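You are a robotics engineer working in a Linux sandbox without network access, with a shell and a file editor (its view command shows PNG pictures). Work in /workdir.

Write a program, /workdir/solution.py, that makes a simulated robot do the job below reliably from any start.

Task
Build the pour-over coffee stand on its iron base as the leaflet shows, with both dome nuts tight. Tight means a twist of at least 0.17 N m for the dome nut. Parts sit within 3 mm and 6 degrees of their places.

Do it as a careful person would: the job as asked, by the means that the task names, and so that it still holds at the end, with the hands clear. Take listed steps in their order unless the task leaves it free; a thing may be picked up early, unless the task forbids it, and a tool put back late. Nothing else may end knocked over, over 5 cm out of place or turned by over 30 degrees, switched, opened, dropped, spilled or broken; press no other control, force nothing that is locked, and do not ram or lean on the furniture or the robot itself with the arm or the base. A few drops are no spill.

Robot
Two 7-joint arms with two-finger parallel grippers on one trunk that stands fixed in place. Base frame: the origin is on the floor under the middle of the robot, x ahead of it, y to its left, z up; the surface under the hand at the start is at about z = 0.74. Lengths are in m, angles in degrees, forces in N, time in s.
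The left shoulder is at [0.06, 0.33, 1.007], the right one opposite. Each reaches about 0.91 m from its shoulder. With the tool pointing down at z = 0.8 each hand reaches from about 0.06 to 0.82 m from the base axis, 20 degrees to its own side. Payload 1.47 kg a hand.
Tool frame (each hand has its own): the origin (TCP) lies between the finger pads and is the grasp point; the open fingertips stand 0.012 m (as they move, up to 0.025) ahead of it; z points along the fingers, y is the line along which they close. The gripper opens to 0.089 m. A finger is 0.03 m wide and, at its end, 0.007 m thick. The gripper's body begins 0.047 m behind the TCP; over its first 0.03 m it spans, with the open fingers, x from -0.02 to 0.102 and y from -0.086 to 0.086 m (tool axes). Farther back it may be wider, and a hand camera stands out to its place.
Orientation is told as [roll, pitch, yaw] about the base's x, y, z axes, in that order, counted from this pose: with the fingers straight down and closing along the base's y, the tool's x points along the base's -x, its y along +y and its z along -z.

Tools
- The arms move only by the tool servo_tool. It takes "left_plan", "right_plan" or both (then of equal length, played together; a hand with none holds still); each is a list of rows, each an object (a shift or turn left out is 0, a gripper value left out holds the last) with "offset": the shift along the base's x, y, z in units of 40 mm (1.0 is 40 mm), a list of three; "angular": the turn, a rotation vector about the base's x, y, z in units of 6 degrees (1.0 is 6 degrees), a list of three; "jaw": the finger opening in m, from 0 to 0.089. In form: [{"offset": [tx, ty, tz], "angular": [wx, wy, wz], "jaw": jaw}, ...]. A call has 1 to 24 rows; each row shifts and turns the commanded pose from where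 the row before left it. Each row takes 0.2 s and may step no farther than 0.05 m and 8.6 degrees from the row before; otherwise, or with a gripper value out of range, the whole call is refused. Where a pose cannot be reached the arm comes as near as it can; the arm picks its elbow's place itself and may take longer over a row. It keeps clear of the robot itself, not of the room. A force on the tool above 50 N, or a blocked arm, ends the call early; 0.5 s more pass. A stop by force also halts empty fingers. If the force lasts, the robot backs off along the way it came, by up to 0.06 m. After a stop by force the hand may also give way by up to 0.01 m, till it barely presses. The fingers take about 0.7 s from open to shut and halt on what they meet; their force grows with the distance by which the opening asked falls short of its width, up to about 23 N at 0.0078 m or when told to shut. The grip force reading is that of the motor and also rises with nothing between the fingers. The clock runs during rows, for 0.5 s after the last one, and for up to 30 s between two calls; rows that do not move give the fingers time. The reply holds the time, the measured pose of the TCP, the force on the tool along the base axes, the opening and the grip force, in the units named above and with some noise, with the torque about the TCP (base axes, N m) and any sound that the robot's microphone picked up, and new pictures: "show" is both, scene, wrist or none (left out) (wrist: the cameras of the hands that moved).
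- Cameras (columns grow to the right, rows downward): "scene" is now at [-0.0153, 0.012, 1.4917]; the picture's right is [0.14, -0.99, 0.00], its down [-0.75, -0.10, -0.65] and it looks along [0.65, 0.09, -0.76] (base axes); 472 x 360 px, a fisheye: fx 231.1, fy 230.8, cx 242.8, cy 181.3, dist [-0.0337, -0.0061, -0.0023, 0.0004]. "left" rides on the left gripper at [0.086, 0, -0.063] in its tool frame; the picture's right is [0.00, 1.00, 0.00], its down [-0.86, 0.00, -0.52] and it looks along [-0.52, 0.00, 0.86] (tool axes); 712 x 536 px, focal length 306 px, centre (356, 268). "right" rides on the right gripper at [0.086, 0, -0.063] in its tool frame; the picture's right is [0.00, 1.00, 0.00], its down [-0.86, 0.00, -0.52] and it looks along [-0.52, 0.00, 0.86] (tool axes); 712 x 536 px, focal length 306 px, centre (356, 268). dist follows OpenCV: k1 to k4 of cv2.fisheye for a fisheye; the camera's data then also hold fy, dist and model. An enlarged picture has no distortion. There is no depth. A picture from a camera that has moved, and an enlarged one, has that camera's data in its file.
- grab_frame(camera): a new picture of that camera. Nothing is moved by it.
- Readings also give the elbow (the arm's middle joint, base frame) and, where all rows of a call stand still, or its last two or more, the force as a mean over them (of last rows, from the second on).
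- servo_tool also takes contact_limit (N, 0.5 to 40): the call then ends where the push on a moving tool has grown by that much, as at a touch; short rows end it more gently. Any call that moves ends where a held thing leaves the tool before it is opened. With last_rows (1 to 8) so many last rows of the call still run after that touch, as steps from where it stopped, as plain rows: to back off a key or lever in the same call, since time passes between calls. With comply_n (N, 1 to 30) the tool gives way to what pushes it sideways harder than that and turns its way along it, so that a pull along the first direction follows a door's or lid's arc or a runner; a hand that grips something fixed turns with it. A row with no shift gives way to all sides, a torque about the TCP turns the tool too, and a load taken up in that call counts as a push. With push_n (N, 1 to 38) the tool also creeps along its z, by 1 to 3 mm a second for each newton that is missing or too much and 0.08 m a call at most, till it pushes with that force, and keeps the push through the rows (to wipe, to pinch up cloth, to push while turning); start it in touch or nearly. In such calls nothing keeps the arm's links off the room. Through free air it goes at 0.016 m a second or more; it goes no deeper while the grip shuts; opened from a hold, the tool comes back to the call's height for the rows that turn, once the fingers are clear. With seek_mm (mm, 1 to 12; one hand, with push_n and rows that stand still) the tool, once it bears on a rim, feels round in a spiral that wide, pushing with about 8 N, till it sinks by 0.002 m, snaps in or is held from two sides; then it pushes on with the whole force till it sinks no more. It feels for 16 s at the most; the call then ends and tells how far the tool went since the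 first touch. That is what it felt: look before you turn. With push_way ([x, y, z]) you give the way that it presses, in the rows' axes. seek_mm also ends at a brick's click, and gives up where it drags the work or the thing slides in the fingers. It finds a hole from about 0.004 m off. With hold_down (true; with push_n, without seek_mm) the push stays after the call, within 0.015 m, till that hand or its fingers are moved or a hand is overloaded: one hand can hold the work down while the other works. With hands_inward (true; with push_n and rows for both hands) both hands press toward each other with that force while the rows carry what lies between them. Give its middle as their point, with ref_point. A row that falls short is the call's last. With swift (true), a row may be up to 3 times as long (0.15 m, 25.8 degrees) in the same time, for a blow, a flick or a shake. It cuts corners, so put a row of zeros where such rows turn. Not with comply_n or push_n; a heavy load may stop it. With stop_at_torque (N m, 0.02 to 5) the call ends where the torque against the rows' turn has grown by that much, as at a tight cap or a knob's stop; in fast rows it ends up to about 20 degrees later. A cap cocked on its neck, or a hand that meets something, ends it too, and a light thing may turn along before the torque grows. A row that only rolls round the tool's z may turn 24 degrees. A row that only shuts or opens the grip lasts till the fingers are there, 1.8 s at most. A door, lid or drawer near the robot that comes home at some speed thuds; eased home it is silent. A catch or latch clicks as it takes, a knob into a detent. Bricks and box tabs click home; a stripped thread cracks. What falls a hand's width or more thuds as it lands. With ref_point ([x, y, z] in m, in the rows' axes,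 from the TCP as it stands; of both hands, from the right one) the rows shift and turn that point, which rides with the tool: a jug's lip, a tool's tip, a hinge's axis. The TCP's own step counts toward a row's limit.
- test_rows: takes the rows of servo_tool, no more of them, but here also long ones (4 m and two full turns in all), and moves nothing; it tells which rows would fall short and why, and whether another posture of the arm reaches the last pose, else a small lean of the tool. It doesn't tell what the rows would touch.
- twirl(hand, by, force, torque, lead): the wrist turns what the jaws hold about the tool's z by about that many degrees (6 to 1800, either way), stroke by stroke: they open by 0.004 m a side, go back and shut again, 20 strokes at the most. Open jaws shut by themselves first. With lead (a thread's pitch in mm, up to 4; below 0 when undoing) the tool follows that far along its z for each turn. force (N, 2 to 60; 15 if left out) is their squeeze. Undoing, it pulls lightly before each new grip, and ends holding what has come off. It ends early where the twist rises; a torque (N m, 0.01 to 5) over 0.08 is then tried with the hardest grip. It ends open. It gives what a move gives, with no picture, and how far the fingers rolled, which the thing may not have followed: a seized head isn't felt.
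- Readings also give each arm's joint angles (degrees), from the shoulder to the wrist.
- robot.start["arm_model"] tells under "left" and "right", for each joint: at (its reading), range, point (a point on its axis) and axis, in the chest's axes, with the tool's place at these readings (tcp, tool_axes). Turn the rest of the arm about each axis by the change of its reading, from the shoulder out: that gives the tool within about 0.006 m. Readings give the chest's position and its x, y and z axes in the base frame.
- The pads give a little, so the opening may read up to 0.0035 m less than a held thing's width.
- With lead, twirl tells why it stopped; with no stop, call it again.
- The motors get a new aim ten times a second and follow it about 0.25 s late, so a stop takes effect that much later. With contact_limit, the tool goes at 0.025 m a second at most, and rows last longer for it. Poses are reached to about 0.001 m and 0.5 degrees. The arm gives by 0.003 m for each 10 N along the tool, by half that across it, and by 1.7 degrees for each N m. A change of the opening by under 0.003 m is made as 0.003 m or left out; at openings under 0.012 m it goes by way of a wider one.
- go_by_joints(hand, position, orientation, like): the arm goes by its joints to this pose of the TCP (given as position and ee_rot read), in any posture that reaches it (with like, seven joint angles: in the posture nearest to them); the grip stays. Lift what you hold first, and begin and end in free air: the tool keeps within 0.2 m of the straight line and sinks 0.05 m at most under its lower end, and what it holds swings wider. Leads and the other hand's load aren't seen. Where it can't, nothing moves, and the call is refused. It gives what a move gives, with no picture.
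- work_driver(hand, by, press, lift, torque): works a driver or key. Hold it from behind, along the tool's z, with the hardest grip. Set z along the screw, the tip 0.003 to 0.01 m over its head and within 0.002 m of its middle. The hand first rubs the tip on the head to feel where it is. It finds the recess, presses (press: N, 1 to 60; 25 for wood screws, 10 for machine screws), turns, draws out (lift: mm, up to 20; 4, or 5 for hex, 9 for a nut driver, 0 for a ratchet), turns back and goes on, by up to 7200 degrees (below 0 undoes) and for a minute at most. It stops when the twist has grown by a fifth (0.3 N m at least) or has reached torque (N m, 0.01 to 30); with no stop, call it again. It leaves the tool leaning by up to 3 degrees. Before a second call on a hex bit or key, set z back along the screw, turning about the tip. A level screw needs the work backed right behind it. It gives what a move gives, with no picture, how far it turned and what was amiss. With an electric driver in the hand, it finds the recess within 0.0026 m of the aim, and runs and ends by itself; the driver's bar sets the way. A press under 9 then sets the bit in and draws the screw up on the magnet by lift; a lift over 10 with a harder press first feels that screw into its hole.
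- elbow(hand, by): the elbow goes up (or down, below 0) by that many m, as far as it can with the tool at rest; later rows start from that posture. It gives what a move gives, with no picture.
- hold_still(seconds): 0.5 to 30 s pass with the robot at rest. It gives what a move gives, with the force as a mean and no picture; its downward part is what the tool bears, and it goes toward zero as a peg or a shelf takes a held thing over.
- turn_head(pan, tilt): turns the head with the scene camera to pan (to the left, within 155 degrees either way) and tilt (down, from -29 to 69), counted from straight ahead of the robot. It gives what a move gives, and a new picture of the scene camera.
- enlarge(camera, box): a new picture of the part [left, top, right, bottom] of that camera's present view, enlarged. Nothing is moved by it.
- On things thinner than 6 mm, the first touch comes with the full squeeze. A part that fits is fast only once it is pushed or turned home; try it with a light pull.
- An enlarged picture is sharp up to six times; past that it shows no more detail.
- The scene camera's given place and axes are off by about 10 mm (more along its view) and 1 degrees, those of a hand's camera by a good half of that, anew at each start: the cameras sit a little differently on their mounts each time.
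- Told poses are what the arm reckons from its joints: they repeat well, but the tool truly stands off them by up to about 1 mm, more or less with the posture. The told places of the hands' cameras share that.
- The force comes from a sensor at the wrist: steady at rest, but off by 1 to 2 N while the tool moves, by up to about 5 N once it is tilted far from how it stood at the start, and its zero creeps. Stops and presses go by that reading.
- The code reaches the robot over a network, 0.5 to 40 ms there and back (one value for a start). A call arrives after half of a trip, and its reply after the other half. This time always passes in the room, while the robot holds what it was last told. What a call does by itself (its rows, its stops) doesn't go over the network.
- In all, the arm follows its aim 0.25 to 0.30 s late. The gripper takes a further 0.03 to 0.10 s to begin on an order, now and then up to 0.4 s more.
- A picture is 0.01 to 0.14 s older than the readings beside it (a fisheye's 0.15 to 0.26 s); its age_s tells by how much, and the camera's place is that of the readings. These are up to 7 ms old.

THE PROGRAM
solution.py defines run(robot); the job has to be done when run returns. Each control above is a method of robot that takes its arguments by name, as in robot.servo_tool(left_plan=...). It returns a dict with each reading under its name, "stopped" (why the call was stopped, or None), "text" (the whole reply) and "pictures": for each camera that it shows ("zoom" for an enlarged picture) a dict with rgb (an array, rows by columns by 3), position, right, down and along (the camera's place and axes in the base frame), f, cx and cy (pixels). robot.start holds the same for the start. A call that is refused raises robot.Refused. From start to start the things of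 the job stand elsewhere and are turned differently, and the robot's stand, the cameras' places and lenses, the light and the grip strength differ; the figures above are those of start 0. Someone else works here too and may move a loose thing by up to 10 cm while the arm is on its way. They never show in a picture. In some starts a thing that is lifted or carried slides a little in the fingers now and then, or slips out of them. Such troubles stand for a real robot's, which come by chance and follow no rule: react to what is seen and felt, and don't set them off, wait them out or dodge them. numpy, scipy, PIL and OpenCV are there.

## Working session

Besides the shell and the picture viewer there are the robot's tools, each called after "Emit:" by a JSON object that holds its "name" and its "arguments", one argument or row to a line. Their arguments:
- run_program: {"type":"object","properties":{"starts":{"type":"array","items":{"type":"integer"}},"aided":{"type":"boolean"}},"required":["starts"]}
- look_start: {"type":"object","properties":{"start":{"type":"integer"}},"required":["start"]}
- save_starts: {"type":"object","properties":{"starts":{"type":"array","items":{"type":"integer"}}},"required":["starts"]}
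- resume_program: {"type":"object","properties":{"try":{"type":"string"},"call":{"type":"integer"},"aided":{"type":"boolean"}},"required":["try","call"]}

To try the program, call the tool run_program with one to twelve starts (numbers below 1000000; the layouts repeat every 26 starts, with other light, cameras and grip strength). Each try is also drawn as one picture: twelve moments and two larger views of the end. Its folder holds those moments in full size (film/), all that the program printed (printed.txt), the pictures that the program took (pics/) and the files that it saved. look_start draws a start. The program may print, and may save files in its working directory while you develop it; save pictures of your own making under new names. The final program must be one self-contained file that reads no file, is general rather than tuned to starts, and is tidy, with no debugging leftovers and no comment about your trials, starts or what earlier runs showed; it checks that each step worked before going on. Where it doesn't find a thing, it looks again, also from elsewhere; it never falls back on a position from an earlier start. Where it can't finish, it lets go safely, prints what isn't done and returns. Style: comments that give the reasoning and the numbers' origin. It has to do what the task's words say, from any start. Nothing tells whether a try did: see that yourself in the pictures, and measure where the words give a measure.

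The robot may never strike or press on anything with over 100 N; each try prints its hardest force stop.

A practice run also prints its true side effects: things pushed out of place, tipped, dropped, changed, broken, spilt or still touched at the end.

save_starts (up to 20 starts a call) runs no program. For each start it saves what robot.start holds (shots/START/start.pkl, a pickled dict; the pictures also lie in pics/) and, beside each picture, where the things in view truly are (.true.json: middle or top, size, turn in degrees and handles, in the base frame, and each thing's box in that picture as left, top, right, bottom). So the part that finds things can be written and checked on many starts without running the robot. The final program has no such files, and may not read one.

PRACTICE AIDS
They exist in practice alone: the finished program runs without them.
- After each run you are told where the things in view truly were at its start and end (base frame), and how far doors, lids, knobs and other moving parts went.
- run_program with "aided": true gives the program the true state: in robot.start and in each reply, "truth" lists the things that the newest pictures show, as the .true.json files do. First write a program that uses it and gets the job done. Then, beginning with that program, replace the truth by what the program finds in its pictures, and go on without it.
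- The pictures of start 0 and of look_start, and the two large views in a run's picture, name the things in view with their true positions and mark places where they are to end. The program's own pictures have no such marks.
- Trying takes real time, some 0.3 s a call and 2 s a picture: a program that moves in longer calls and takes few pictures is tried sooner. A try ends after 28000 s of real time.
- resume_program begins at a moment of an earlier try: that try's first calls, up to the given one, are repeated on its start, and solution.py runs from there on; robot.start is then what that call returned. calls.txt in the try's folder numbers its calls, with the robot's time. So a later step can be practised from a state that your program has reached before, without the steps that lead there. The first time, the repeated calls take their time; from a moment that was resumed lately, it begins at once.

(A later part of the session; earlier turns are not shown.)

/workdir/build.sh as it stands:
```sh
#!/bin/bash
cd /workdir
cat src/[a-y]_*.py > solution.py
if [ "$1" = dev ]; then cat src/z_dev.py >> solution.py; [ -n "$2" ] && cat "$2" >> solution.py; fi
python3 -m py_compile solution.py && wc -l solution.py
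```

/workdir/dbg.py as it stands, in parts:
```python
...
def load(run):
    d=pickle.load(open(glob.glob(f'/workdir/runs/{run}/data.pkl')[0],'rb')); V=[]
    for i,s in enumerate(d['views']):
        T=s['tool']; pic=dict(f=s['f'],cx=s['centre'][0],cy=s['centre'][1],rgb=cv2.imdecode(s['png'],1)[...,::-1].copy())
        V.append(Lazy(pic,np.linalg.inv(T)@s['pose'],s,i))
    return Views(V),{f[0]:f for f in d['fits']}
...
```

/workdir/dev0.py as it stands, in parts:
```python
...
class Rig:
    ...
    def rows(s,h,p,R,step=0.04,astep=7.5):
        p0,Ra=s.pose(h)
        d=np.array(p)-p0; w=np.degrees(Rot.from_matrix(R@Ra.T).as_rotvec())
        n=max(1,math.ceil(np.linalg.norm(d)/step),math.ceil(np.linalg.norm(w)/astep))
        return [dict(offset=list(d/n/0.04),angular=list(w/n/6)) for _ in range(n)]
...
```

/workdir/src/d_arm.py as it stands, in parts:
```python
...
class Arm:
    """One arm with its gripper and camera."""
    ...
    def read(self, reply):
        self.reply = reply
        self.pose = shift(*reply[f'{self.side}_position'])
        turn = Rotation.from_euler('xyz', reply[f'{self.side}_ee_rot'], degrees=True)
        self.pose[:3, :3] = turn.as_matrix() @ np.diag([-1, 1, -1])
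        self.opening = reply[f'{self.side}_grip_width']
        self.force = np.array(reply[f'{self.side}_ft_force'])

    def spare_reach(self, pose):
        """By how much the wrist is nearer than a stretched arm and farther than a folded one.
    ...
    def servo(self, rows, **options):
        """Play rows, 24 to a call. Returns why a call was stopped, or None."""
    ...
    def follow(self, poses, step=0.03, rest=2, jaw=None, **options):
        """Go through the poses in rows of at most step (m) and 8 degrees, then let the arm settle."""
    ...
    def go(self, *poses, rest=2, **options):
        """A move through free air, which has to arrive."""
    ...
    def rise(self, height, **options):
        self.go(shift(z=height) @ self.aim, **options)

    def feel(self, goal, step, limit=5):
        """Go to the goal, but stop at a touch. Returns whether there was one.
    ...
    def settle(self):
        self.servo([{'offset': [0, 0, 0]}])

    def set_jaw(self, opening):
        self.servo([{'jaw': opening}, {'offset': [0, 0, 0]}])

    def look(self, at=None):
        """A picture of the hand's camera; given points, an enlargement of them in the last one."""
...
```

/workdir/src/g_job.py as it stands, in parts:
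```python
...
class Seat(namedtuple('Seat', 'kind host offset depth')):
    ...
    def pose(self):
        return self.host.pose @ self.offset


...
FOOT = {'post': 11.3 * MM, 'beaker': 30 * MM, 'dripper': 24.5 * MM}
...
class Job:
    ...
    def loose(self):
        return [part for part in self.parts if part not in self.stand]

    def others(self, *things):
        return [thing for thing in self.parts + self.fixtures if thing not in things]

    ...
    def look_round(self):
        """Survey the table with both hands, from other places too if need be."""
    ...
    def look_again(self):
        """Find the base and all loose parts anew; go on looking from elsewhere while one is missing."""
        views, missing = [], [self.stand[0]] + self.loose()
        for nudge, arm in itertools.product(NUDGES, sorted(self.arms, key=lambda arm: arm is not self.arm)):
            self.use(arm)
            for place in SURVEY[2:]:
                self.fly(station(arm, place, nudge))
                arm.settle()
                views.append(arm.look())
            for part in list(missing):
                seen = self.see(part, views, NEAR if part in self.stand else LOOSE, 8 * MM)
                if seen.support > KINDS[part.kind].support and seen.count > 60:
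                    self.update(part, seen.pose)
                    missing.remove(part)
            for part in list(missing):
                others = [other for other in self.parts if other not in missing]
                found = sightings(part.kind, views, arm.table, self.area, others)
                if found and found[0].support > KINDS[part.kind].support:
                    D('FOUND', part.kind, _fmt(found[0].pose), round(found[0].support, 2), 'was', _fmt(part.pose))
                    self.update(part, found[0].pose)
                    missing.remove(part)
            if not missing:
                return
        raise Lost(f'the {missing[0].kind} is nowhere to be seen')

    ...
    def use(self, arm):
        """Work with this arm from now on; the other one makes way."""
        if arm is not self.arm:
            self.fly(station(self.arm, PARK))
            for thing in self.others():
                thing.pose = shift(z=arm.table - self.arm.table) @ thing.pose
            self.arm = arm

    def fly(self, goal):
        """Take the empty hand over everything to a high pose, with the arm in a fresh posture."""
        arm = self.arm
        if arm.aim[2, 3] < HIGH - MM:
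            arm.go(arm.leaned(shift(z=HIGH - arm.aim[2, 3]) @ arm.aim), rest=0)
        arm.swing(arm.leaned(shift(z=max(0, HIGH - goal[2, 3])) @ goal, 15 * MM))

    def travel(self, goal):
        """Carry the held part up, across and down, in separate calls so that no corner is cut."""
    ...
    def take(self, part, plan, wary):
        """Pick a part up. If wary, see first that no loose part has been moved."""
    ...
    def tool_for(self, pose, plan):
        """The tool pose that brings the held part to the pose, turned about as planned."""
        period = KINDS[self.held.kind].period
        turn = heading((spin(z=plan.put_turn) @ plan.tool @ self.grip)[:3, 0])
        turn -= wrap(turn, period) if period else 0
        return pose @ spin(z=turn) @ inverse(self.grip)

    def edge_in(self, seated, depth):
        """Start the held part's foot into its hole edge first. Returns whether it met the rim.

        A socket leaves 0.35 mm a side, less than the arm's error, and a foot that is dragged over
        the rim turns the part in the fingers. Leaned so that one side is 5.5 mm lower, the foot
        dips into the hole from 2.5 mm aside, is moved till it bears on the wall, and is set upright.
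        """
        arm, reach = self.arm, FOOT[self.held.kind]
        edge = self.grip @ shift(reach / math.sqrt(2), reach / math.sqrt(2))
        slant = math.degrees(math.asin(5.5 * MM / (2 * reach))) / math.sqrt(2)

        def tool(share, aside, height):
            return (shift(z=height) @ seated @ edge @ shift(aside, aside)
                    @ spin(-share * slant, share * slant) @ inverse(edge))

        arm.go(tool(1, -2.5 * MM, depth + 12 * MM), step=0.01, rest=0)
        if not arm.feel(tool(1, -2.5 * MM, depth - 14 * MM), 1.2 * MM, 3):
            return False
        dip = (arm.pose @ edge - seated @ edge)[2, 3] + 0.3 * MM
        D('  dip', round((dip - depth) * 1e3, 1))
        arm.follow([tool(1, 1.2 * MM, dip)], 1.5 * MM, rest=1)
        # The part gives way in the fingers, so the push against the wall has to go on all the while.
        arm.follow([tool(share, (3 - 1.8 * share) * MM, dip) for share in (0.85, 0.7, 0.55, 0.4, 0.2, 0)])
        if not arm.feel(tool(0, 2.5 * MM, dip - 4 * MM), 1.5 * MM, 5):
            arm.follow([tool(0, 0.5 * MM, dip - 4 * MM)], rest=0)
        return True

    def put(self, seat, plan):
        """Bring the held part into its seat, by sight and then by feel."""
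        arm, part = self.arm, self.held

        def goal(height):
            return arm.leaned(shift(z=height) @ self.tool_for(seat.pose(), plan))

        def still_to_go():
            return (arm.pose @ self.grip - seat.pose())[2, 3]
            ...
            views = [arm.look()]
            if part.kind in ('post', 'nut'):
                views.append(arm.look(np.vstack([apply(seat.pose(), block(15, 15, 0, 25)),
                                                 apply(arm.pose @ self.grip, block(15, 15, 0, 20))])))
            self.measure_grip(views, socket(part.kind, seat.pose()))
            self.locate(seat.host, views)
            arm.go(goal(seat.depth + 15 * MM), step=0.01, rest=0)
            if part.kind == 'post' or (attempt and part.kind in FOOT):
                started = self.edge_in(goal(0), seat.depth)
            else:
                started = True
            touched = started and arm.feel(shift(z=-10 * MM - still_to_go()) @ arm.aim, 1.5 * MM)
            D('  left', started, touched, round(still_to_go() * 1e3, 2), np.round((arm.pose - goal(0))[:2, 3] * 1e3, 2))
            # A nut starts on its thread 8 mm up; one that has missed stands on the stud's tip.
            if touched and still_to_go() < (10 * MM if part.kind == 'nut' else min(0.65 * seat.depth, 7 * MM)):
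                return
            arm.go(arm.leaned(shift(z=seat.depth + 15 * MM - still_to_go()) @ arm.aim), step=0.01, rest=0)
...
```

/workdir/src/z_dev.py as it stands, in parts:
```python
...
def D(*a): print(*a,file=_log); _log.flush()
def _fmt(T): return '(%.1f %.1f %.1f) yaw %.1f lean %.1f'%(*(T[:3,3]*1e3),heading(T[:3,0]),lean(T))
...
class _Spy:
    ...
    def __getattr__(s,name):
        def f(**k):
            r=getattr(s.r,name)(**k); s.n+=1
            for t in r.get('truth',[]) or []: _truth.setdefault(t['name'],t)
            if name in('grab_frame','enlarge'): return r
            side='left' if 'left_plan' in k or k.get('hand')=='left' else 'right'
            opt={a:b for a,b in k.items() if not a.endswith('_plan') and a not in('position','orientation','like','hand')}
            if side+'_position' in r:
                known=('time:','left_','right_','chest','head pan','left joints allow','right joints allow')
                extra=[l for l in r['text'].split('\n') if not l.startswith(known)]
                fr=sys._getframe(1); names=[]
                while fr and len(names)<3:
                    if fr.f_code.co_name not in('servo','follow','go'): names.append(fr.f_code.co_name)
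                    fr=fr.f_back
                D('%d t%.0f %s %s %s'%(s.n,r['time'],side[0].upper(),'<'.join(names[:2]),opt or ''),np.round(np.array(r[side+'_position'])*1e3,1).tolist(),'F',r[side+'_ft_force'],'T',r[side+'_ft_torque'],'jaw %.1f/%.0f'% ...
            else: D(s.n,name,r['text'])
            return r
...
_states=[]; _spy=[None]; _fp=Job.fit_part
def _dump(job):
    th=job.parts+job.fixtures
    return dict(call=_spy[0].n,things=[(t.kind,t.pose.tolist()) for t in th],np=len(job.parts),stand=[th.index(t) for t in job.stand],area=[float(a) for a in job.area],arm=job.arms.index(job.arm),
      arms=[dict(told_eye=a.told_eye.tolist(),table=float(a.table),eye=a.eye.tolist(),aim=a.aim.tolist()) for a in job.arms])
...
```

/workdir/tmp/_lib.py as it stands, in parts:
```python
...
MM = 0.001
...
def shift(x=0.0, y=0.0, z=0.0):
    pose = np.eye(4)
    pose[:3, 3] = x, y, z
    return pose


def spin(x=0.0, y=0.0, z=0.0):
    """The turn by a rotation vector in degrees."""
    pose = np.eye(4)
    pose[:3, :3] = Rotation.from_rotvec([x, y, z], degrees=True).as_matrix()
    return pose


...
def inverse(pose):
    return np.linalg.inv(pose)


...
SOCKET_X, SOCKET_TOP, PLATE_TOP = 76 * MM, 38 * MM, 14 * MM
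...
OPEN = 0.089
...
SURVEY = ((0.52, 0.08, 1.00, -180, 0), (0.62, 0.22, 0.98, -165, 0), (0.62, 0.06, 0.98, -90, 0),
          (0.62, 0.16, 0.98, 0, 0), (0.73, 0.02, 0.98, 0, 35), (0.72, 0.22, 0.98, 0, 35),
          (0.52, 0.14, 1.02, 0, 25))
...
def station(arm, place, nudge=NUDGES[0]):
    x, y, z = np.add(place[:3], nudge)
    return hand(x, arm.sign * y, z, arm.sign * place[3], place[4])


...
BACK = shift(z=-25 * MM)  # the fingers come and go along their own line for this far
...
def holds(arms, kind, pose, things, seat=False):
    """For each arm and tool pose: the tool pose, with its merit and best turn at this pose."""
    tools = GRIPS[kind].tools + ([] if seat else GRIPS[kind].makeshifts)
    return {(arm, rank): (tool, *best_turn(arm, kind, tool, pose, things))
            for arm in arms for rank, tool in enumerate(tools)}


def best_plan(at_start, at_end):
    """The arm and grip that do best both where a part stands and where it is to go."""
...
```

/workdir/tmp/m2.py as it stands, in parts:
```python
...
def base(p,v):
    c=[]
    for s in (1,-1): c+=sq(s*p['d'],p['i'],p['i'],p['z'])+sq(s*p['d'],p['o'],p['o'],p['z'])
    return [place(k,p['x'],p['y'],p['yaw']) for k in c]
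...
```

Emit:
{"name": "run_program", "arguments": {
  "starts": [0,3,4,12],
  "aided": true
}}

```text
start 0: the program ran to its end; ended at 423 s after 309 calls; force stops 0; side effects: po post0 is still touched; picture: runs/017_start0/film.png
truly, at the start (base frame, m): iron stand base middle [0.67, 0.043, 0.759], turned -90.0 degrees; walnut post middle [0.772, 0.073, 0.814], turned -86.0 degrees; walnut post middle [0.776, 0.013, 0.814], turned -86.0 degrees; glass beaker middle [0.444, 0.188, 0.786], turned -141.0 degrees; brass bridge middle [0.554, 0.095, 0.758], turned -89.0 degrees; teal dripper middle [0.614, -0.131, 0.773], turned 18.0 degrees; mesh filter middle [0.739, -0.156, 0.772], turned -85.0 degrees; dome nut middle [0.717, 0.225, 0.75], turned 173.0 degrees; dome nut middle [0.694, 0.175, 0.75], turned -122.0 degrees; crank grip middle [0.565, -0.288, 0.758], turned -90.0 degrees; bridge rest middle [0.554, 0.095, 0.747], turned -89.0 degrees; crank nut middle [0.645, -0.278, 0.749], turned -90.0 degrees; red tape gun middle [0.569, 0.454, 0.769], turned 10.0 degrees; mill crank middle [0.565, -0.391, 0.751], turned -90.0 degrees; crank spacer middle [0.645, -0.335, 0.744], turned -90.0 degrees; spoked bearing ring middle [0.725, -0.298, 0.75], turned -90.0 degrees
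truly, at the end (base frame, m): iron stand base middle [0.67, 0.043, 0.759], turned -90.0 degrees; walnut post middle [0.645, 0.12, 0.859], turned -90.0 degrees; walnut post middle [0.776, 0.013, 0.814], turned -86.0 degrees; glass beaker middle [0.444, 0.188, 0.786], turned -141.0 degrees; brass bridge middle [0.554, 0.095, 0.758], turned -89.0 degrees; teal dripper middle [0.614, -0.131, 0.773], turned 18.0 degrees; mesh filter middle [0.739, -0.156, 0.772], turned -85.0 degrees; dome nut middle [0.717, 0.225, 0.75], turned 173.0 degrees; dome nut middle [0.694, 0.175, 0.75], turned -122.0 degrees; bridge rest middle [0.554, 0.095, 0.747], turned -89.0 degrees; post holder middle [0.774, 0.043, 0.756], turned -86.0 degrees; leaflet middle [0.924, 0.035, 0.873], turned -90.0 degrees; red tape gun middle [0.569, 0.454, 0.769], turned 10.0 degrees; ring burr middle [0.56, -0.628, 0.75], turned -90.0 degrees; grounds drawer middle [0.597, -0.725, 0.762], turned -90.0 degrees; crank grip middle [0.565, -0.288, 0.758], turned -90.0 degrees
truly, parts that move: brown carton back bottom flap turns from 90 (shut) to 0 (open) degrees: 0 at the start, 0 to 0 on the way, 0 at the end; brown carton right bottom flap turns from 90 (shut) to 0 (open) degrees: -0 at the start, -0 to -0 on the way, -0 at the end; brown carton back wall turns from 90 (shut) to 0 (open) degrees: 178 at the start, 178 to 178 on the way, 178 at the end; brown carton right wall turns from 90 (shut) to 0 (open) degrees: 2 at the start, 2 to 2 on the way, 2 at the end; brown carton front bottom flap turns from 90 (shut) to 0 (open) degrees: 0 at the start, 0 to 0 on the way, 0 at the end; brown carton left bottom flap turns from 90 (shut) to 0 (open) degrees: 0 at the start, 0 to 0 on the way, 0 at the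 end
CRASH               ~~~^^^^^^^^^^^
  File "solution.py", line 1287, in fit_part
    self.put(seat, plan)
    ~~~~~~~~^^^^^^^^^^^^
  File "solution.py", line 1452, in _put
    raise _Done()
<run_path>._Done

start 3: the program ran to its end; ended at 186 s after 156 calls; force stops 0; side effects: none; picture: runs/017_start3/film.png
truly, at the start (base frame, m): iron stand base middle [0.665, 0.0, 0.759], turned -90.0 degrees; walnut post middle [0.776, 0.13, 0.814], turned -89.0 degrees; walnut post middle [0.777, 0.07, 0.814], turned -89.0 degrees; glass beaker middle [0.578, 0.195, 0.786], turned 95.0 degrees; brass bridge middle [0.515, -0.002, 0.758], turned -57.0 degrees; teal dripper middle [0.45, -0.16, 0.773], turned 178.0 degrees; mesh filter middle [0.688, -0.184, 0.772], turned -16.0 degrees; dome nut middle [0.456, 0.178, 0.75], turned 22.0 degrees; dome nut middle [0.692, 0.15, 0.75], turned 24.0 degrees; bridge rest middle [0.515, -0.002, 0.747], turned -57.0 degrees; crank grip middle [0.565, -0.288, 0.758], turned -90.0 degrees; crank nut middle [0.645, -0.278, 0.749], turned -90.0 degrees; mill crank middle [0.565, -0.391, 0.751], turned -90.0 degrees; crank spacer middle [0.645, -0.335, 0.744], turned -90.0 degrees; red tape gun middle [0.569, 0.454, 0.769], turned 10.0 degrees; grind setting ring middle [0.645, -0.4, 0.75], turned -90.0 degrees
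truly, at the end (base frame, m): iron stand base middle [0.665, 0.0, 0.759], turned -90.0 degrees; walnut post middle [0.776, 0.13, 0.814], turned -89.0 degrees; walnut post middle [0.675, -0.012, 0.769], turned -59.0 degrees; glass beaker middle [0.578, 0.195, 0.786], turned 95.0 degrees; brass bridge middle [0.515, -0.002, 0.758], turned -57.0 degrees; teal dripper middle [0.45, -0.16, 0.773], turned 178.0 degrees; mesh filter middle [0.688, -0.184, 0.772], turned -16.0 degrees; dome nut middle [0.456, 0.178, 0.75], turned 22.0 degrees; dome nut middle [0.692, 0.15, 0.75], turned 24.0 degrees; brown carton back bottom flap middle [0.436, 0.67, 0.751], turned to 0.0 degrees (shut 90.0, open 0.0); bridge rest middle [0.515, -0.002, 0.747], turned -57.0 degrees; brown carton back wall middle [0.525, 0.67, 0.751], turned to 178.0 degrees (shut 90.0, open 0.0); crank grip middle [0.565, -0.288, 0.758], turned -90.0 degrees; brown carton front bottom flap middle [0.436, 0.81, 0.742], turned to 0.0 degrees (shut 90.0, open 0.0); brown carton left bottom flap middle [0.44, 0.84, 0.748], turned to 0.0 degrees (shut 90.0, open 0.0); crank nut middle [0.645, -0.278, 0.749], turned -90.0 degrees
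truly, parts that move: brown carton back bottom flap turns from 90 (shut) to 0 (open) degrees: 0 at the start, 0 to 0 on the way, 0 at the end; brown carton right bottom flap turns from 90 (shut) to 0 (open) degrees: -0 at the start, -0 to -0 on the way, -0 at the end; brown carton back wall turns from 90 (shut) to 0 (open) degrees: 178 at the start, 178 to 178 on the way, 178 at the end; brown carton right wall turns from 90 (shut) to 0 (open) degrees: 2 at the start, 2 to 2 on the way, 2 at the end; brown carton front bottom flap turns from 90 (shut) to 0 (open) degrees: 0 at the start, 0 to 0 on the way, 0 at the end; brown carton left bottom flap turns from 90 (shut) to 0 (open) degrees: 0 at the start, 0 to 0 on the way, 0 at the end; brown carton back top flap turns from 90 (shut) to 0 (open) degrees: 0 at the start, 0 to 0 on the way, 0 at the end
Fitting the post: a part slipped out of the left hand.
Fitting the post: the post is nowhere to be seen.
CRASH                                  ~~~^^^^^^^^^^^
  File "solution.py", line 1303, in fit_part
    raise Trouble(f'the {seat.kind} could not be fitted')
<run_path>.Trouble: the post could not be fitted

start 4: the program ran to its end; ended at 429 s after 313 calls; force stops 0; side effects: po post0 is still touched; picture: runs/017_start4/film.png
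truly, at the start (base frame, m): iron stand base middle [0.651, 0.101, 0.759], turned -90.0 degrees; walnut post middle [0.76, 0.152, 0.814], turned -82.0 degrees; walnut post middle [0.769, 0.092, 0.814], turned -82.0 degrees; glass beaker middle [0.724, 0.27, 0.786], turned -31.0 degrees; brass bridge middle [0.527, 0.071, 0.758], turned -97.0 degrees; teal dripper middle [0.487, -0.107, 0.773], turned -38.0 degrees; mesh filter middle [0.727, -0.075, 0.772], turned 67.0 degrees; dome nut middle [0.572, 0.278, 0.75], turned -107.0 degrees; dome nut middle [0.531, 0.197, 0.75], turned 9.0 degrees; crank grip middle [0.565, -0.238, 0.758], turned -90.0 degrees; bridge rest middle [0.527, 0.071, 0.747], turned -97.0 degrees; crank nut middle [0.645, -0.228, 0.749], turned -90.0 degrees; mill crank middle [0.565, -0.341, 0.751], turned -90.0 degrees; crank spacer middle [0.645, -0.285, 0.744], turned -90.0 degrees; grind setting ring middle [0.645, -0.35, 0.75], turned -90.0 degrees; spoked bearing ring middle [0.725, -0.248, 0.75], turned -90.0 degrees
truly, at the end (base frame, m): iron stand base middle [0.651, 0.101, 0.759], turned -90.0 degrees; walnut post middle [0.626, 0.176, 0.859], turned -1.0 degrees; walnut post middle [0.769, 0.092, 0.814], turned -82.0 degrees; glass beaker middle [0.724, 0.27, 0.786], turned -31.0 degrees; brass bridge middle [0.527, 0.071, 0.758], turned -97.0 degrees; teal dripper middle [0.487, -0.107, 0.773], turned -38.0 degrees; mesh filter middle [0.727, -0.075, 0.772], turned 67.0 degrees; dome nut middle [0.572, 0.278, 0.75], turned -107.0 degrees; dome nut middle [0.531, 0.197, 0.75], turned 9.0 degrees; bridge rest middle [0.527, 0.071, 0.747], turned -97.0 degrees; post holder middle [0.764, 0.122, 0.756], turned -82.0 degrees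; leaflet middle [0.924, 0.085, 0.873], turned -90.0 degrees; red tape gun middle [0.569, 0.504, 0.769], turned 10.0 degrees; ring burr middle [0.56, -0.578, 0.75], turned -90.0 degrees; grounds drawer middle [0.597, -0.675, 0.762], turned -90.0 degrees; crank grip middle [0.565, -0.238, 0.758], turned -90.0 degrees
truly, parts that move: brown carton back bottom flap turns from 90 (shut) to 0 (open) degrees: 0 at the start, 0 to 0 on the way, 0 at the end; brown carton back wall turns from 90 (shut) to 0 (open) degrees: 178 at the start, 178 to 178 on the way, 178 at the end; brown carton front bottom flap turns from 90 (shut) to 0 (open) degrees: 0 at the start, 0 to 0 on the way, 0 at the end; brown carton left bottom flap turns from 90 (shut) to 0 (open) degrees: 0 at the start, 0 to 0 on the way, 0 at the end
CRASH               ~~~^^^^^^^^^^^
  File "solution.py", line 1287, in fit_part
    self.put(seat, plan)
    ~~~~~~~~^^^^^^^^^^^^
  File "solution.py", line 1452, in _put
    raise _Done()
<run_path>._Done

start 12: the program ran to its end; ended at 429 s after 309 calls; force stops 0; side effects: po post0 is still touched; picture: runs/017_start12/film.png
truly, at the start (base frame, m): iron stand base middle [0.675, 0.021, 0.759], turned -88.0 degrees; walnut post middle [0.776, 0.101, 0.814], turned -92.0 degrees; walnut post middle [0.774, 0.041, 0.814], turned -92.0 degrees; glass beaker middle [0.446, 0.164, 0.786], turned 61.0 degrees; brass bridge middle [0.546, 0.012, 0.758], turned -96.0 degrees; teal dripper middle [0.502, -0.163, 0.773], turned -132.0 degrees; mesh filter middle [0.709, -0.176, 0.772], turned 42.0 degrees; dome nut middle [0.703, 0.254, 0.75], turned -118.0 degrees; dome nut middle [0.569, 0.165, 0.75], turned -106.0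 degrees; bridge rest middle [0.546, 0.012, 0.747], turned -96.0 degrees; red tape gun middle [0.569, 0.454, 0.769], turned 10.0 degrees; crank grip middle [0.565, -0.288, 0.758], turned -90.0 degrees
truly, at the end (base frame, m): iron stand base middle [0.675, 0.021, 0.759], turned -88.0 degrees; walnut post middle [0.653, -0.057, 0.858], turned -87.0 degrees; walnut post middle [0.774, 0.041, 0.814], turned -92.0 degrees; glass beaker middle [0.446, 0.164, 0.786], turned 61.0 degrees; brass bridge middle [0.546, 0.012, 0.758], turned -96.0 degrees; teal dripper middle [0.502, -0.163, 0.773], turned -132.0 degrees; mesh filter middle [0.709, -0.176, 0.772], turned 42.0 degrees; dome nut middle [0.703, 0.254, 0.75], turned -118.0 degrees; dome nut middle [0.569, 0.165, 0.75], turned -106.0 degrees; bridge rest middle [0.546, 0.012, 0.747], turned -96.0 degrees; post holder middle [0.775, 0.071, 0.756], turned -92.0 degrees; crank nut middle [0.645, -0.278, 0.749], turned -90.0 degrees; crank grip middle [0.565, -0.288, 0.758], turned -90.0 degrees; leaflet middle [0.924, 0.035, 0.873], turned -90.0 degrees; spoked bearing ring middle [0.725, -0.298, 0.75], turned -90.0 degrees; crank spacer middle [0.645, -0.335, 0.744], turned -90.0 degrees
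truly, parts that move: brown carton back bottom flap turns from 90 (shut) to 0 (open) degrees: 0 at the start, 0 to 0 on the way, 0 at the end; brown carton right bottom flap turns from 90 (shut) to 0 (open) degrees: -0 at the start, -0 to -0 on the way, -0 at the end; brown carton back wall turns from 90 (shut) to 0 (open) degrees: 178 at the start, 178 to 178 on the way, 178 at the end; brown carton right wall turns from 90 (shut) to 0 (open) degrees: 2 at the start, 2 to 2 on the way, 2 at the end; brown carton front bottom flap turns from 90 (shut) to 0 (open) degrees: 0 at the start, 0 to 0 on the way, 0 at the end; brown carton left bottom flap turns from 90 (shut) to 0 (open) degrees: 0 at the start, 0 to 0 on the way, 0 at the end
CRASH               ~~~^^^^^^^^^^^
  File "solution.py", line 1287, in fit_part
    self.put(seat, plan)
    ~~~~~~~~^^^^^^^^^^^^
  File "solution.py", line 1452, in _put
    raise _Done()
<run_path>._Done
```

```bash
cd /workdir; rm -rf runs/017*/pics; grep -h "^real\|TROUBLE" runs/017_start*/log.txt; for v in A B C D; do echo $v $(cat runs/017_start*/log.txt | grep "^RES $v" | grep -c "'OK'") of $(cat runs/017_start*/log.txt | grep -c "^RES $v"); done; grep -h "^RES" runs/017_start*/log.txt | grep -v "'OK'" | sed 's/np.float64//g'
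```

```text
real 476 cpu 14 MB 328
real 490 cpu 14 MB 327
TROUBLE a part slipped out of the left hand
TROUBLE the post is nowhere to be seen
real 162 cpu 17 MB 565
real 494 cpu 14 MB 328
A 17 of 18
B 15 of 18
C 18 of 18
D 18 of 18
RES B 1 1 [-0.8 -0.8 -0.8] piv -14.5 ('MISS', [(-1.3), (0.1), [-0.5, 0.2, 1.8]])
RES A 1 1 [-0.5  0.4 -0.6] piv -8.0 ('MISS', [(-1.8), [0.6, 0.2, 3.1]])
RES B -1 1 [-0.1  0.5  0.6] piv -5.5 ('MISS', [(-1.7), (0.3), [-0.4, 0.2, 0.4]])
RES B -1 -1 [ 0.2  0.5 -0. ] piv -5.5 ('MISS', [(-1.7), (-0.6), [0.6, 2.9, 1.8]])
```

```bash
cd /workdir && grep -h "^RES [CD]" runs/017_start0/log.txt | sed 's/np.float64//g' | head -12; grep -n "TROUBLE a part" -B8 runs/017_start3/log.txt | cut -c1-330; ls runs/017_start3/film; python3 -c "
import dbg
V,F=dbg.load('017_start3'); print(len(V))"
```

```text
RES C 1 1 [-0.   0.4  0.5] piv -4.0 ('OK', [(-2.9), (-4.8), [-0.2, -3.2, -0.1]])
RES D 1 1 [-0.   0.4  0.5] piv -6.6 ('OK', [(-2.5), (-8.3), [0.4, -3.0, 0.1]])
RES C -1 -1 [-0.1 -0.7  0.9] piv -9.0 ('OK', [(-1.7), (-3.4), [0.0, 3.3, -0.8]])
RES D -1 -1 [-0.1 -0.7  0.9] piv -8.5 ('OK', [(-2.5), (-8.4), [0.1, 3.2, 0.5]])
RES C 1 -1 [-0.9  0.6 -0.3] piv -11.9 ('OK', [(-2.2), (-4.0), [-0.6, 2.2, -0.6]])
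RES D 1 -1 [-0.9  0.6 -0.3] piv -13.4 ('OK', [(-2.9), (-6.1), [-0.7, 1.9, -0.1]])
RES C -1 1 [-0.5  0.7  0.3] piv -13.9 ('OK', [(-1.9), (-3.4), [0.7, -2.8, 0.0]])
RES D -1 1 [-0.5  0.7  0.3] piv -13.1 ('OK', [(-2.5), (-6.7), [2.0, -2.5, 0.3]])
RES C 1 1 [-0.8 -0.8 -0.8] piv -14.6 ('OK', [(-2.2), (-4.8), [-2.3, -0.6, -0.5]])
RES D 1 1 [-0.8 -0.8 -0.8] piv -16.5 ('OK', [(-1.7), (-7.7), [-1.8, -0.1, 0.0]])
RES C -1 -1 [ 0.9  0.9 -0.2] piv -17.6 ('OK', [(-2.2), (-5.1), [-0.9, 0.5, -0.5]])
RES D -1 -1 [ 0.9  0.9 -0.2] piv -17.7 ('OK', [(-2.1), (-11.3), [-0.2, 0.8, -0.2]])
48-52 t66 L take<fetch  [763.2, 69.9, 923.3] F [-0.1, 0.1, -0.2] T [0.0, -0.02, -0.01] jaw 39.5/0 q [27, 38, -7, 82, -20, 27, 39]  
49-53 t69 L feel<take {'contact_limit': 5} [762.9, 70.4, 867.4] F [0.2, 0.3, 0.2] T [-0.02, 0.05, -0.02] jaw 39.5/0 q [28, 43, -9, 84, -21, 21, 42]  
50-54 t71 L feel<take {'contact_limit': 5} [777.2, 70.5, 847.3] F [0.4, 0.5, -0.1] T [-0.06, 0.05, -0.04] jaw 39.5/0 q [27, 47, -9, 80, -20, 21, 42]  
51-  fit#12 take/see post v[17] sup 0.85 n 119 moved [-0.8 -0.2 -1. ] (776.3 70.1 746.4) yaw 1.5 lean 0.0
52-56 t72 L set_jaw<take  [777.2, 70.5, 847.5] F [0.2, 0.3, -0.1] T [-0.06, 0.01, -0.04] jaw 16.0/28 q [27, 47, -9, 80, -20, 21, 42]  
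53-57 t74 L take<fetch  [777.9, 70.8, 887.4] F [0.7, 0.8, -0.2] T [-0.09, 0.1, -0.06] jaw 16.0/28 q [27, 44, -7, 79, -19, 25, 40]  
54-58 t75 L travel<_put  [777.8, 71.1, 901.5] F [0.2, 0.3, -0.2] T [-0.03, 0.03, -0.01] jaw 16.0/28 q [27, 43, -7, 79, -19, 26, 39]  
55-59 t76 L travel<_put  [717.3, 7.4, 901.4] F [1.0, 0.5, 0.1] T [-0.04, 0.13, -0.03] jaw 0.0/23 q [37, 37, -11, 87, -23, 26, 50] STOP stopped in row 6 (left hand): the held thing left the tool; the commanded pose is now the measured one 
56:TROUBLE a part slipped out of the left hand
00_0s.png
01_11s.png
02_30s.png
03_41s.png
04_61s.png
05_82s.png
06_94s.png
07_112s.png
08_127s.png
09_145s.png
10_173s.png
11_186s.png
48
```

```bash
cd /workdir && python3 dbg.py 017_start3 0.8 2 v18 v19 v20 v22; grep -h "left the tool" -B3 runs/0*/log.txt | cut -c1-130
```

```text
  fit#24 locate/see nut v[38] sup 1.00 n 41 moved [0.3 0.3 0.1] (455.0 178.6 739.6) yaw -14.4 lean 0.0
143 t233 L set_jaw<take  [454.7, 177.8, 767.8] F [0.9, 0.5, 0.5] T [-0.05, 0.09, 0.01] jaw 23.6/28 q [19, 13, 2, 138, -1, 28, 8]  
144 t234 L take<fit_part  [454.8, 177.7, 797.8] F [0.6, 0.5, -0.8] T [-0.07, 0.1, 0.02] jaw 23.6/28 q [18, 8, 2, 138, -1, 33, 7]  
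145 t236 L travel<put  [454.8, 177.6, 928.1] F [0.8, 0.3, -0.1] T [-0.04, 0.12, 0.01] jaw 0.0/23 q [18, -6, 2, 130, 0, 56, 6] STOP
--
    ~~~~~~^^^^^^^^^^^^^^^^^^^
  File "solution.py", line 579, in go
    raise Trouble(f'the {self.side} arm ended {short / MM:.0f} mm from its aim ({stopped})')
<run_path>.Trouble: the left arm ended 1 mm from its aim (stopped in row 5 (left hand): the held thing left the tool; the commande
--
150 t215 R set_jaw<take  [457.0, 178.2, 768.7] F [0.1, 0.0, 0.2] T [-0.02, 0.01, 0.0] jaw 24.9/28 q [50, 47, 2, 80, -2, 51, 6]  
151 t216 R take<fetch  [456.6, 178.4, 798.4] F [-0.1, 0.1, -0.8] T [-0.03, -0.02, 0.02] jaw 24.9/28 q [50, 44, 2, 80, -2, 54, 6]  
152 t218 R travel<put  [456.9, 178.5, 928.1] F [0.0, 0.4, -0.8] T [-0.07, 0.01, 0.0] jaw 24.9/29 q [49, 37, 3, 71, -2, 71, 6]  
153 t221 R travel<put  [539.8, 65.7, 927.7] F [-0.3, 0.4, 0.0] T [-0.07, -0.05, 0.0] jaw 0.0/22 q [42, 31, -4, 80, 2, 68, 12] STOP
--
149 t202 L feel<take {'contact_limit': 5} [505.9, 40.7, 767.5] F [-0.1, -0.2, -0.3] T [0.02, 0.0, 0.0] jaw 88.8/0 q [31, 28, 1, 11
  fit#48 take/see bridge v[40] sup 0.99 n 164 moved [-0.4  0.1  0.1] (505.8 40.0 753.6) yaw -92.3 lean 0.0
151 t204 L set_jaw<take  [505.8, 40.7, 767.6] F [-0.2, -0.3, -0.3] T [0.05, 0.0, -0.01] jaw 70.0/27 q [31, 28, 1, 114, -1, 37, -58
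152 t206 L take<fetch  [505.4, 40.4, 797.2] F [-0.1, -0.5, -0.7] T [0.06, 0.0, -0.01] jaw 33.3/3 q [31, 25, 2, 113, -1, 41, -58] S
--
56 t72 L set_jaw<take  [777.2, 70.5, 847.5] F [0.2, 0.3, -0.1] T [-0.06, 0.01, -0.04] jaw 16.0/28 q [27, 47, -9, 80, -20, 21, 42] 
57 t74 L take<fetch  [777.9, 70.8, 887.4] F [0.7, 0.8, -0.2] T [-0.09, 0.1, -0.06] jaw 16.0/28 q [27, 44, -7, 79, -19, 25, 40]  
58 t75 L travel<_put  [777.8, 71.1, 901.5] F [0.2, 0.3, -0.2] T [-0.03, 0.03, -0.01] jaw 16.0/28 q [27, 43, -7, 79, -19, 26, 39]  
59 t76 L travel<_put  [717.3, 7.4, 901.4] F [1.0, 0.5, 0.1] T [-0.04, 0.13, -0.03] jaw 0.0/23 q [37, 37, -11, 87, -23, 26, 50] STO
```

View /workdir/tmp/a.png

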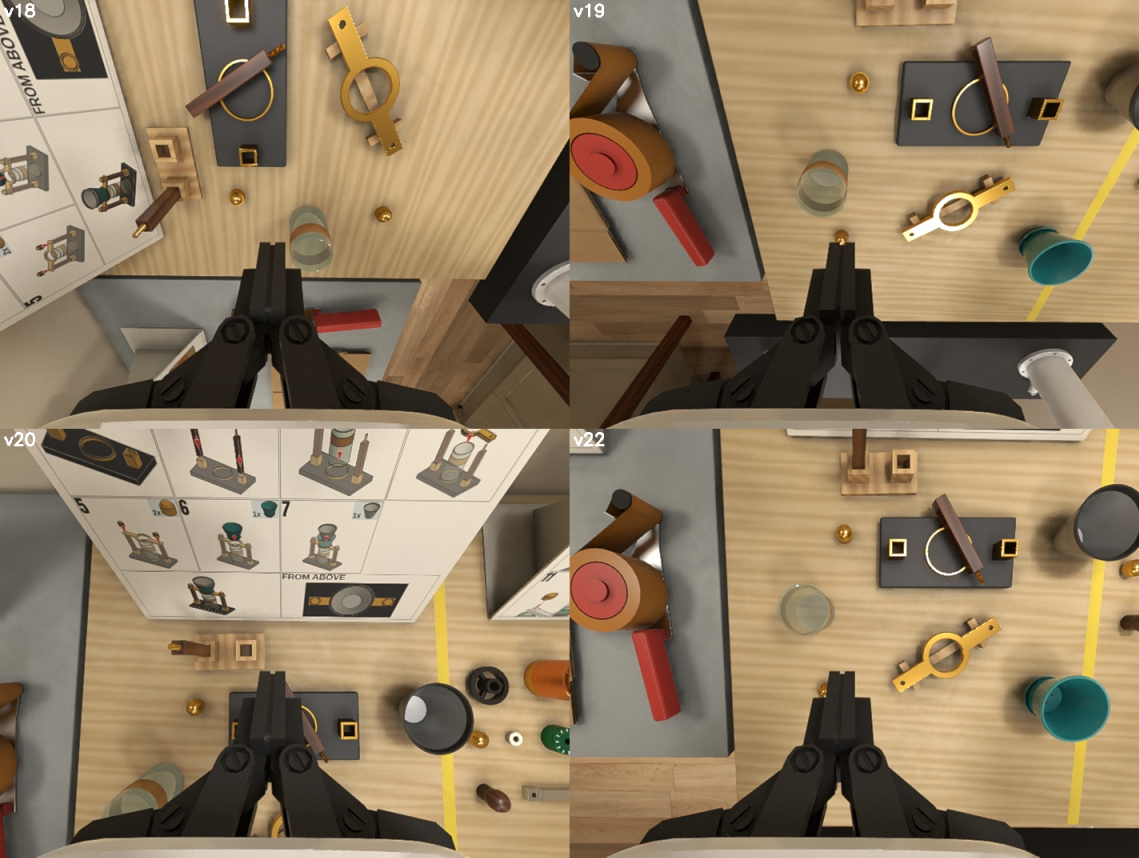

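```bash
cd /workdir && python3 - <<'E'
def sub(f,a,b):
    s=open(f).read(); assert s.count(a)==1,(f,a,s.count(a)); open(f,'w').write(s.replace(a,b))
s=open('src/g_job.py').read()
a=s.index('    def edge_in('); b=s.index('    def put(')
s=s[:a]+'''    def edge_in(self, seated, depth, toward):
        """Start the held part's foot into its hole edge first. Returns whether it met the rim.

        A socket leaves 0.35 mm a side, less than the arm's error, and a foot that is dragged over
        the rim turns the part in the fingers. Leaned toward a diagonal, so that this side is 5.5 mm
        lower, the foot dips into the hole from 3.5 mm aside. It is moved till it bears on the wall,
        let down along it and set upright.
        """
        arm, reach = self.arm, FOOT[self.held.kind]
        edge = self.grip @ spin(z=toward) @ shift(reach)
        slant = math.degrees(math.asin(5.5 * MM / (2 * reach)))

        def tool(share, aside, height):
            return shift(z=height) @ seated @ edge @ shift(aside * MM) @ spin(y=share * slant) @ inverse(edge)

        def dip():
            return (arm.pose @ edge - seated @ edge)[2, 3] + 0.3 * MM

        arm.go(tool(1, -3.5, depth + 12 * MM), step=0.01, rest=0)
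        if not arm.feel(tool(1, -3.5, depth - 14 * MM), 1.2 * MM, 3):
            return False
        arm.follow([tool(1, 2.1, dip())], 1.5 * MM, rest=1)
        arm.feel(tool(1, 2.1, dip() - 3.3 * MM), MM, 3)
        height = dip()
        D('  dip', round((height - depth) * 1e3, 1))
        # The part gives way in the fingers, so the push against the wall has to go on all the while.
        arm.follow([tool(share, 3.5 - 1.4 * share, height) for share in (0.85, 0.7, 0.55, 0.4, 0.2, 0)])
        if not arm.feel(tool(0, 2.1, height - 4 * MM), 1.5 * MM):
            arm.follow([tool(0, 0.7, height - 4 * MM)], rest=0)
        return True

'''+s[b:]
s=s.replace('self.edge_in(goal(0), seat.depth)','self.edge_in(goal(0), seat.depth, 45 + 90 * attempt)')
s=s.replace('''            self.use(arm)
            for place in SURVEY[2:]:''','''            self.use(arm)
            self.fly(station(arm, SURVEY[2], nudge))
            arm.set_jaw(OPEN)
            for place in SURVEY[2:]:''')
open('src/g_job.py','w').write(s)
E
cat > tmp/exp5.py <<'E'
class _Drop(Exception): pass
_cnt=[None]; _servo=Arm.servo
def _sv(self,rows,**o):
    if _cnt[0] is not None:
        if _cnt[0]<len(rows):
            k=_cnt[0]; _cnt[0]=None; rows=[dict(r) for r in rows[:min(k+4,24)]]; rows[min(k,len(rows)-1)]['jaw']=min(0.089,self.opening+0.008)
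            _servo(self,rows+[{'offset':[0,0,0]}]*4); self.aim=self.pose; raise _Drop()
        _cnt[0]-=len(rows)
    return _servo(self,rows,**o)
Arm.servo=_sv
def dev(robot):
    job=Job(robot); job.look_round(); base=job.stand[0]
    rng=np.random.default_rng(int(abs(base.pose[1,3])*1e6))
    for kind,z,x in [('filter',.138,0),('dripper',.122,0),('nut',.134,SOCKET_X),('nut',.134,-SOCKET_X),('bridge',.126,0),('beaker',.014,0),('post',.014,SOCKET_X),('post',.014,-SOCKET_X)]:
        try:
            part=[p for p in job.loose() if p.kind==kind][0]
            at=holds(job.arms,kind,part.pose,job.others(part),seat=True); plan=best_plan(at,at)
            job.take(part,plan,False)
            goal=shift(z={'filter':.065,'beaker':.06}.get(kind,.035))@job.tool_for(base.pose@shift(x,0,z),plan)
            if job.arm.spare_reach(goal)<0.01: goal[1,3]=base.pose[1,3]+0.07*job.arm.sign
            _cnt[0]=n=int(rng.integers(0,14))
            try: job.travel(goal); job.arm.servo([{'offset':[0,0,0]}]*16)
            except (_Drop,Trouble) as e: D('DROP',kind,n,_fmt(job.arm.pose@job.grip),repr(e))
            _cnt[0]=None; job.held=None; job.parts.remove(part); arm=job.arm; ids=[]; _truth.clear(); tr={}
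            arm.rise(0.03,rest=0); job.fly(station(arm,SURVEY[2])); arm.set_jaw(OPEN)
            for place in SURVEY[2:]:
                job.fly(station(arm,place)); arm.settle(); ids.append(arm.look().id)
                for t in _spy[0].truth: tr[t['name'],tuple(t['centre'])]=t
            D('RES',kind,arm.side,ids,[(t['centre'],t['foot_top_z'],t['yaw']) for t in tr.values() if t['name'].endswith(kind) and 'crank' not in t['name']])
            _states.append(dict(_dump(job),kind=kind,ids=ids,truth=list(tr.values())))
        except Trouble as t:
            D('TROUBLE',kind,t); _cnt[0]=None; job.held=None; job.arm.set_jaw(0.05); job.arm.follow([job.arm.aim@BACK])
E
sed -i "s/            for t in r.get('truth',\[\]) or \[\]: _truth.setdefault(t\['name'\],t)/            s.truth=r.get('truth') or []/" src/z_dev.py; grep -n "s.truth" src/z_dev.py; ./build.sh dev tmp/exp5.py
```

```text
31:            s.truth=r.get('truth') or []
1445 solution.py
```

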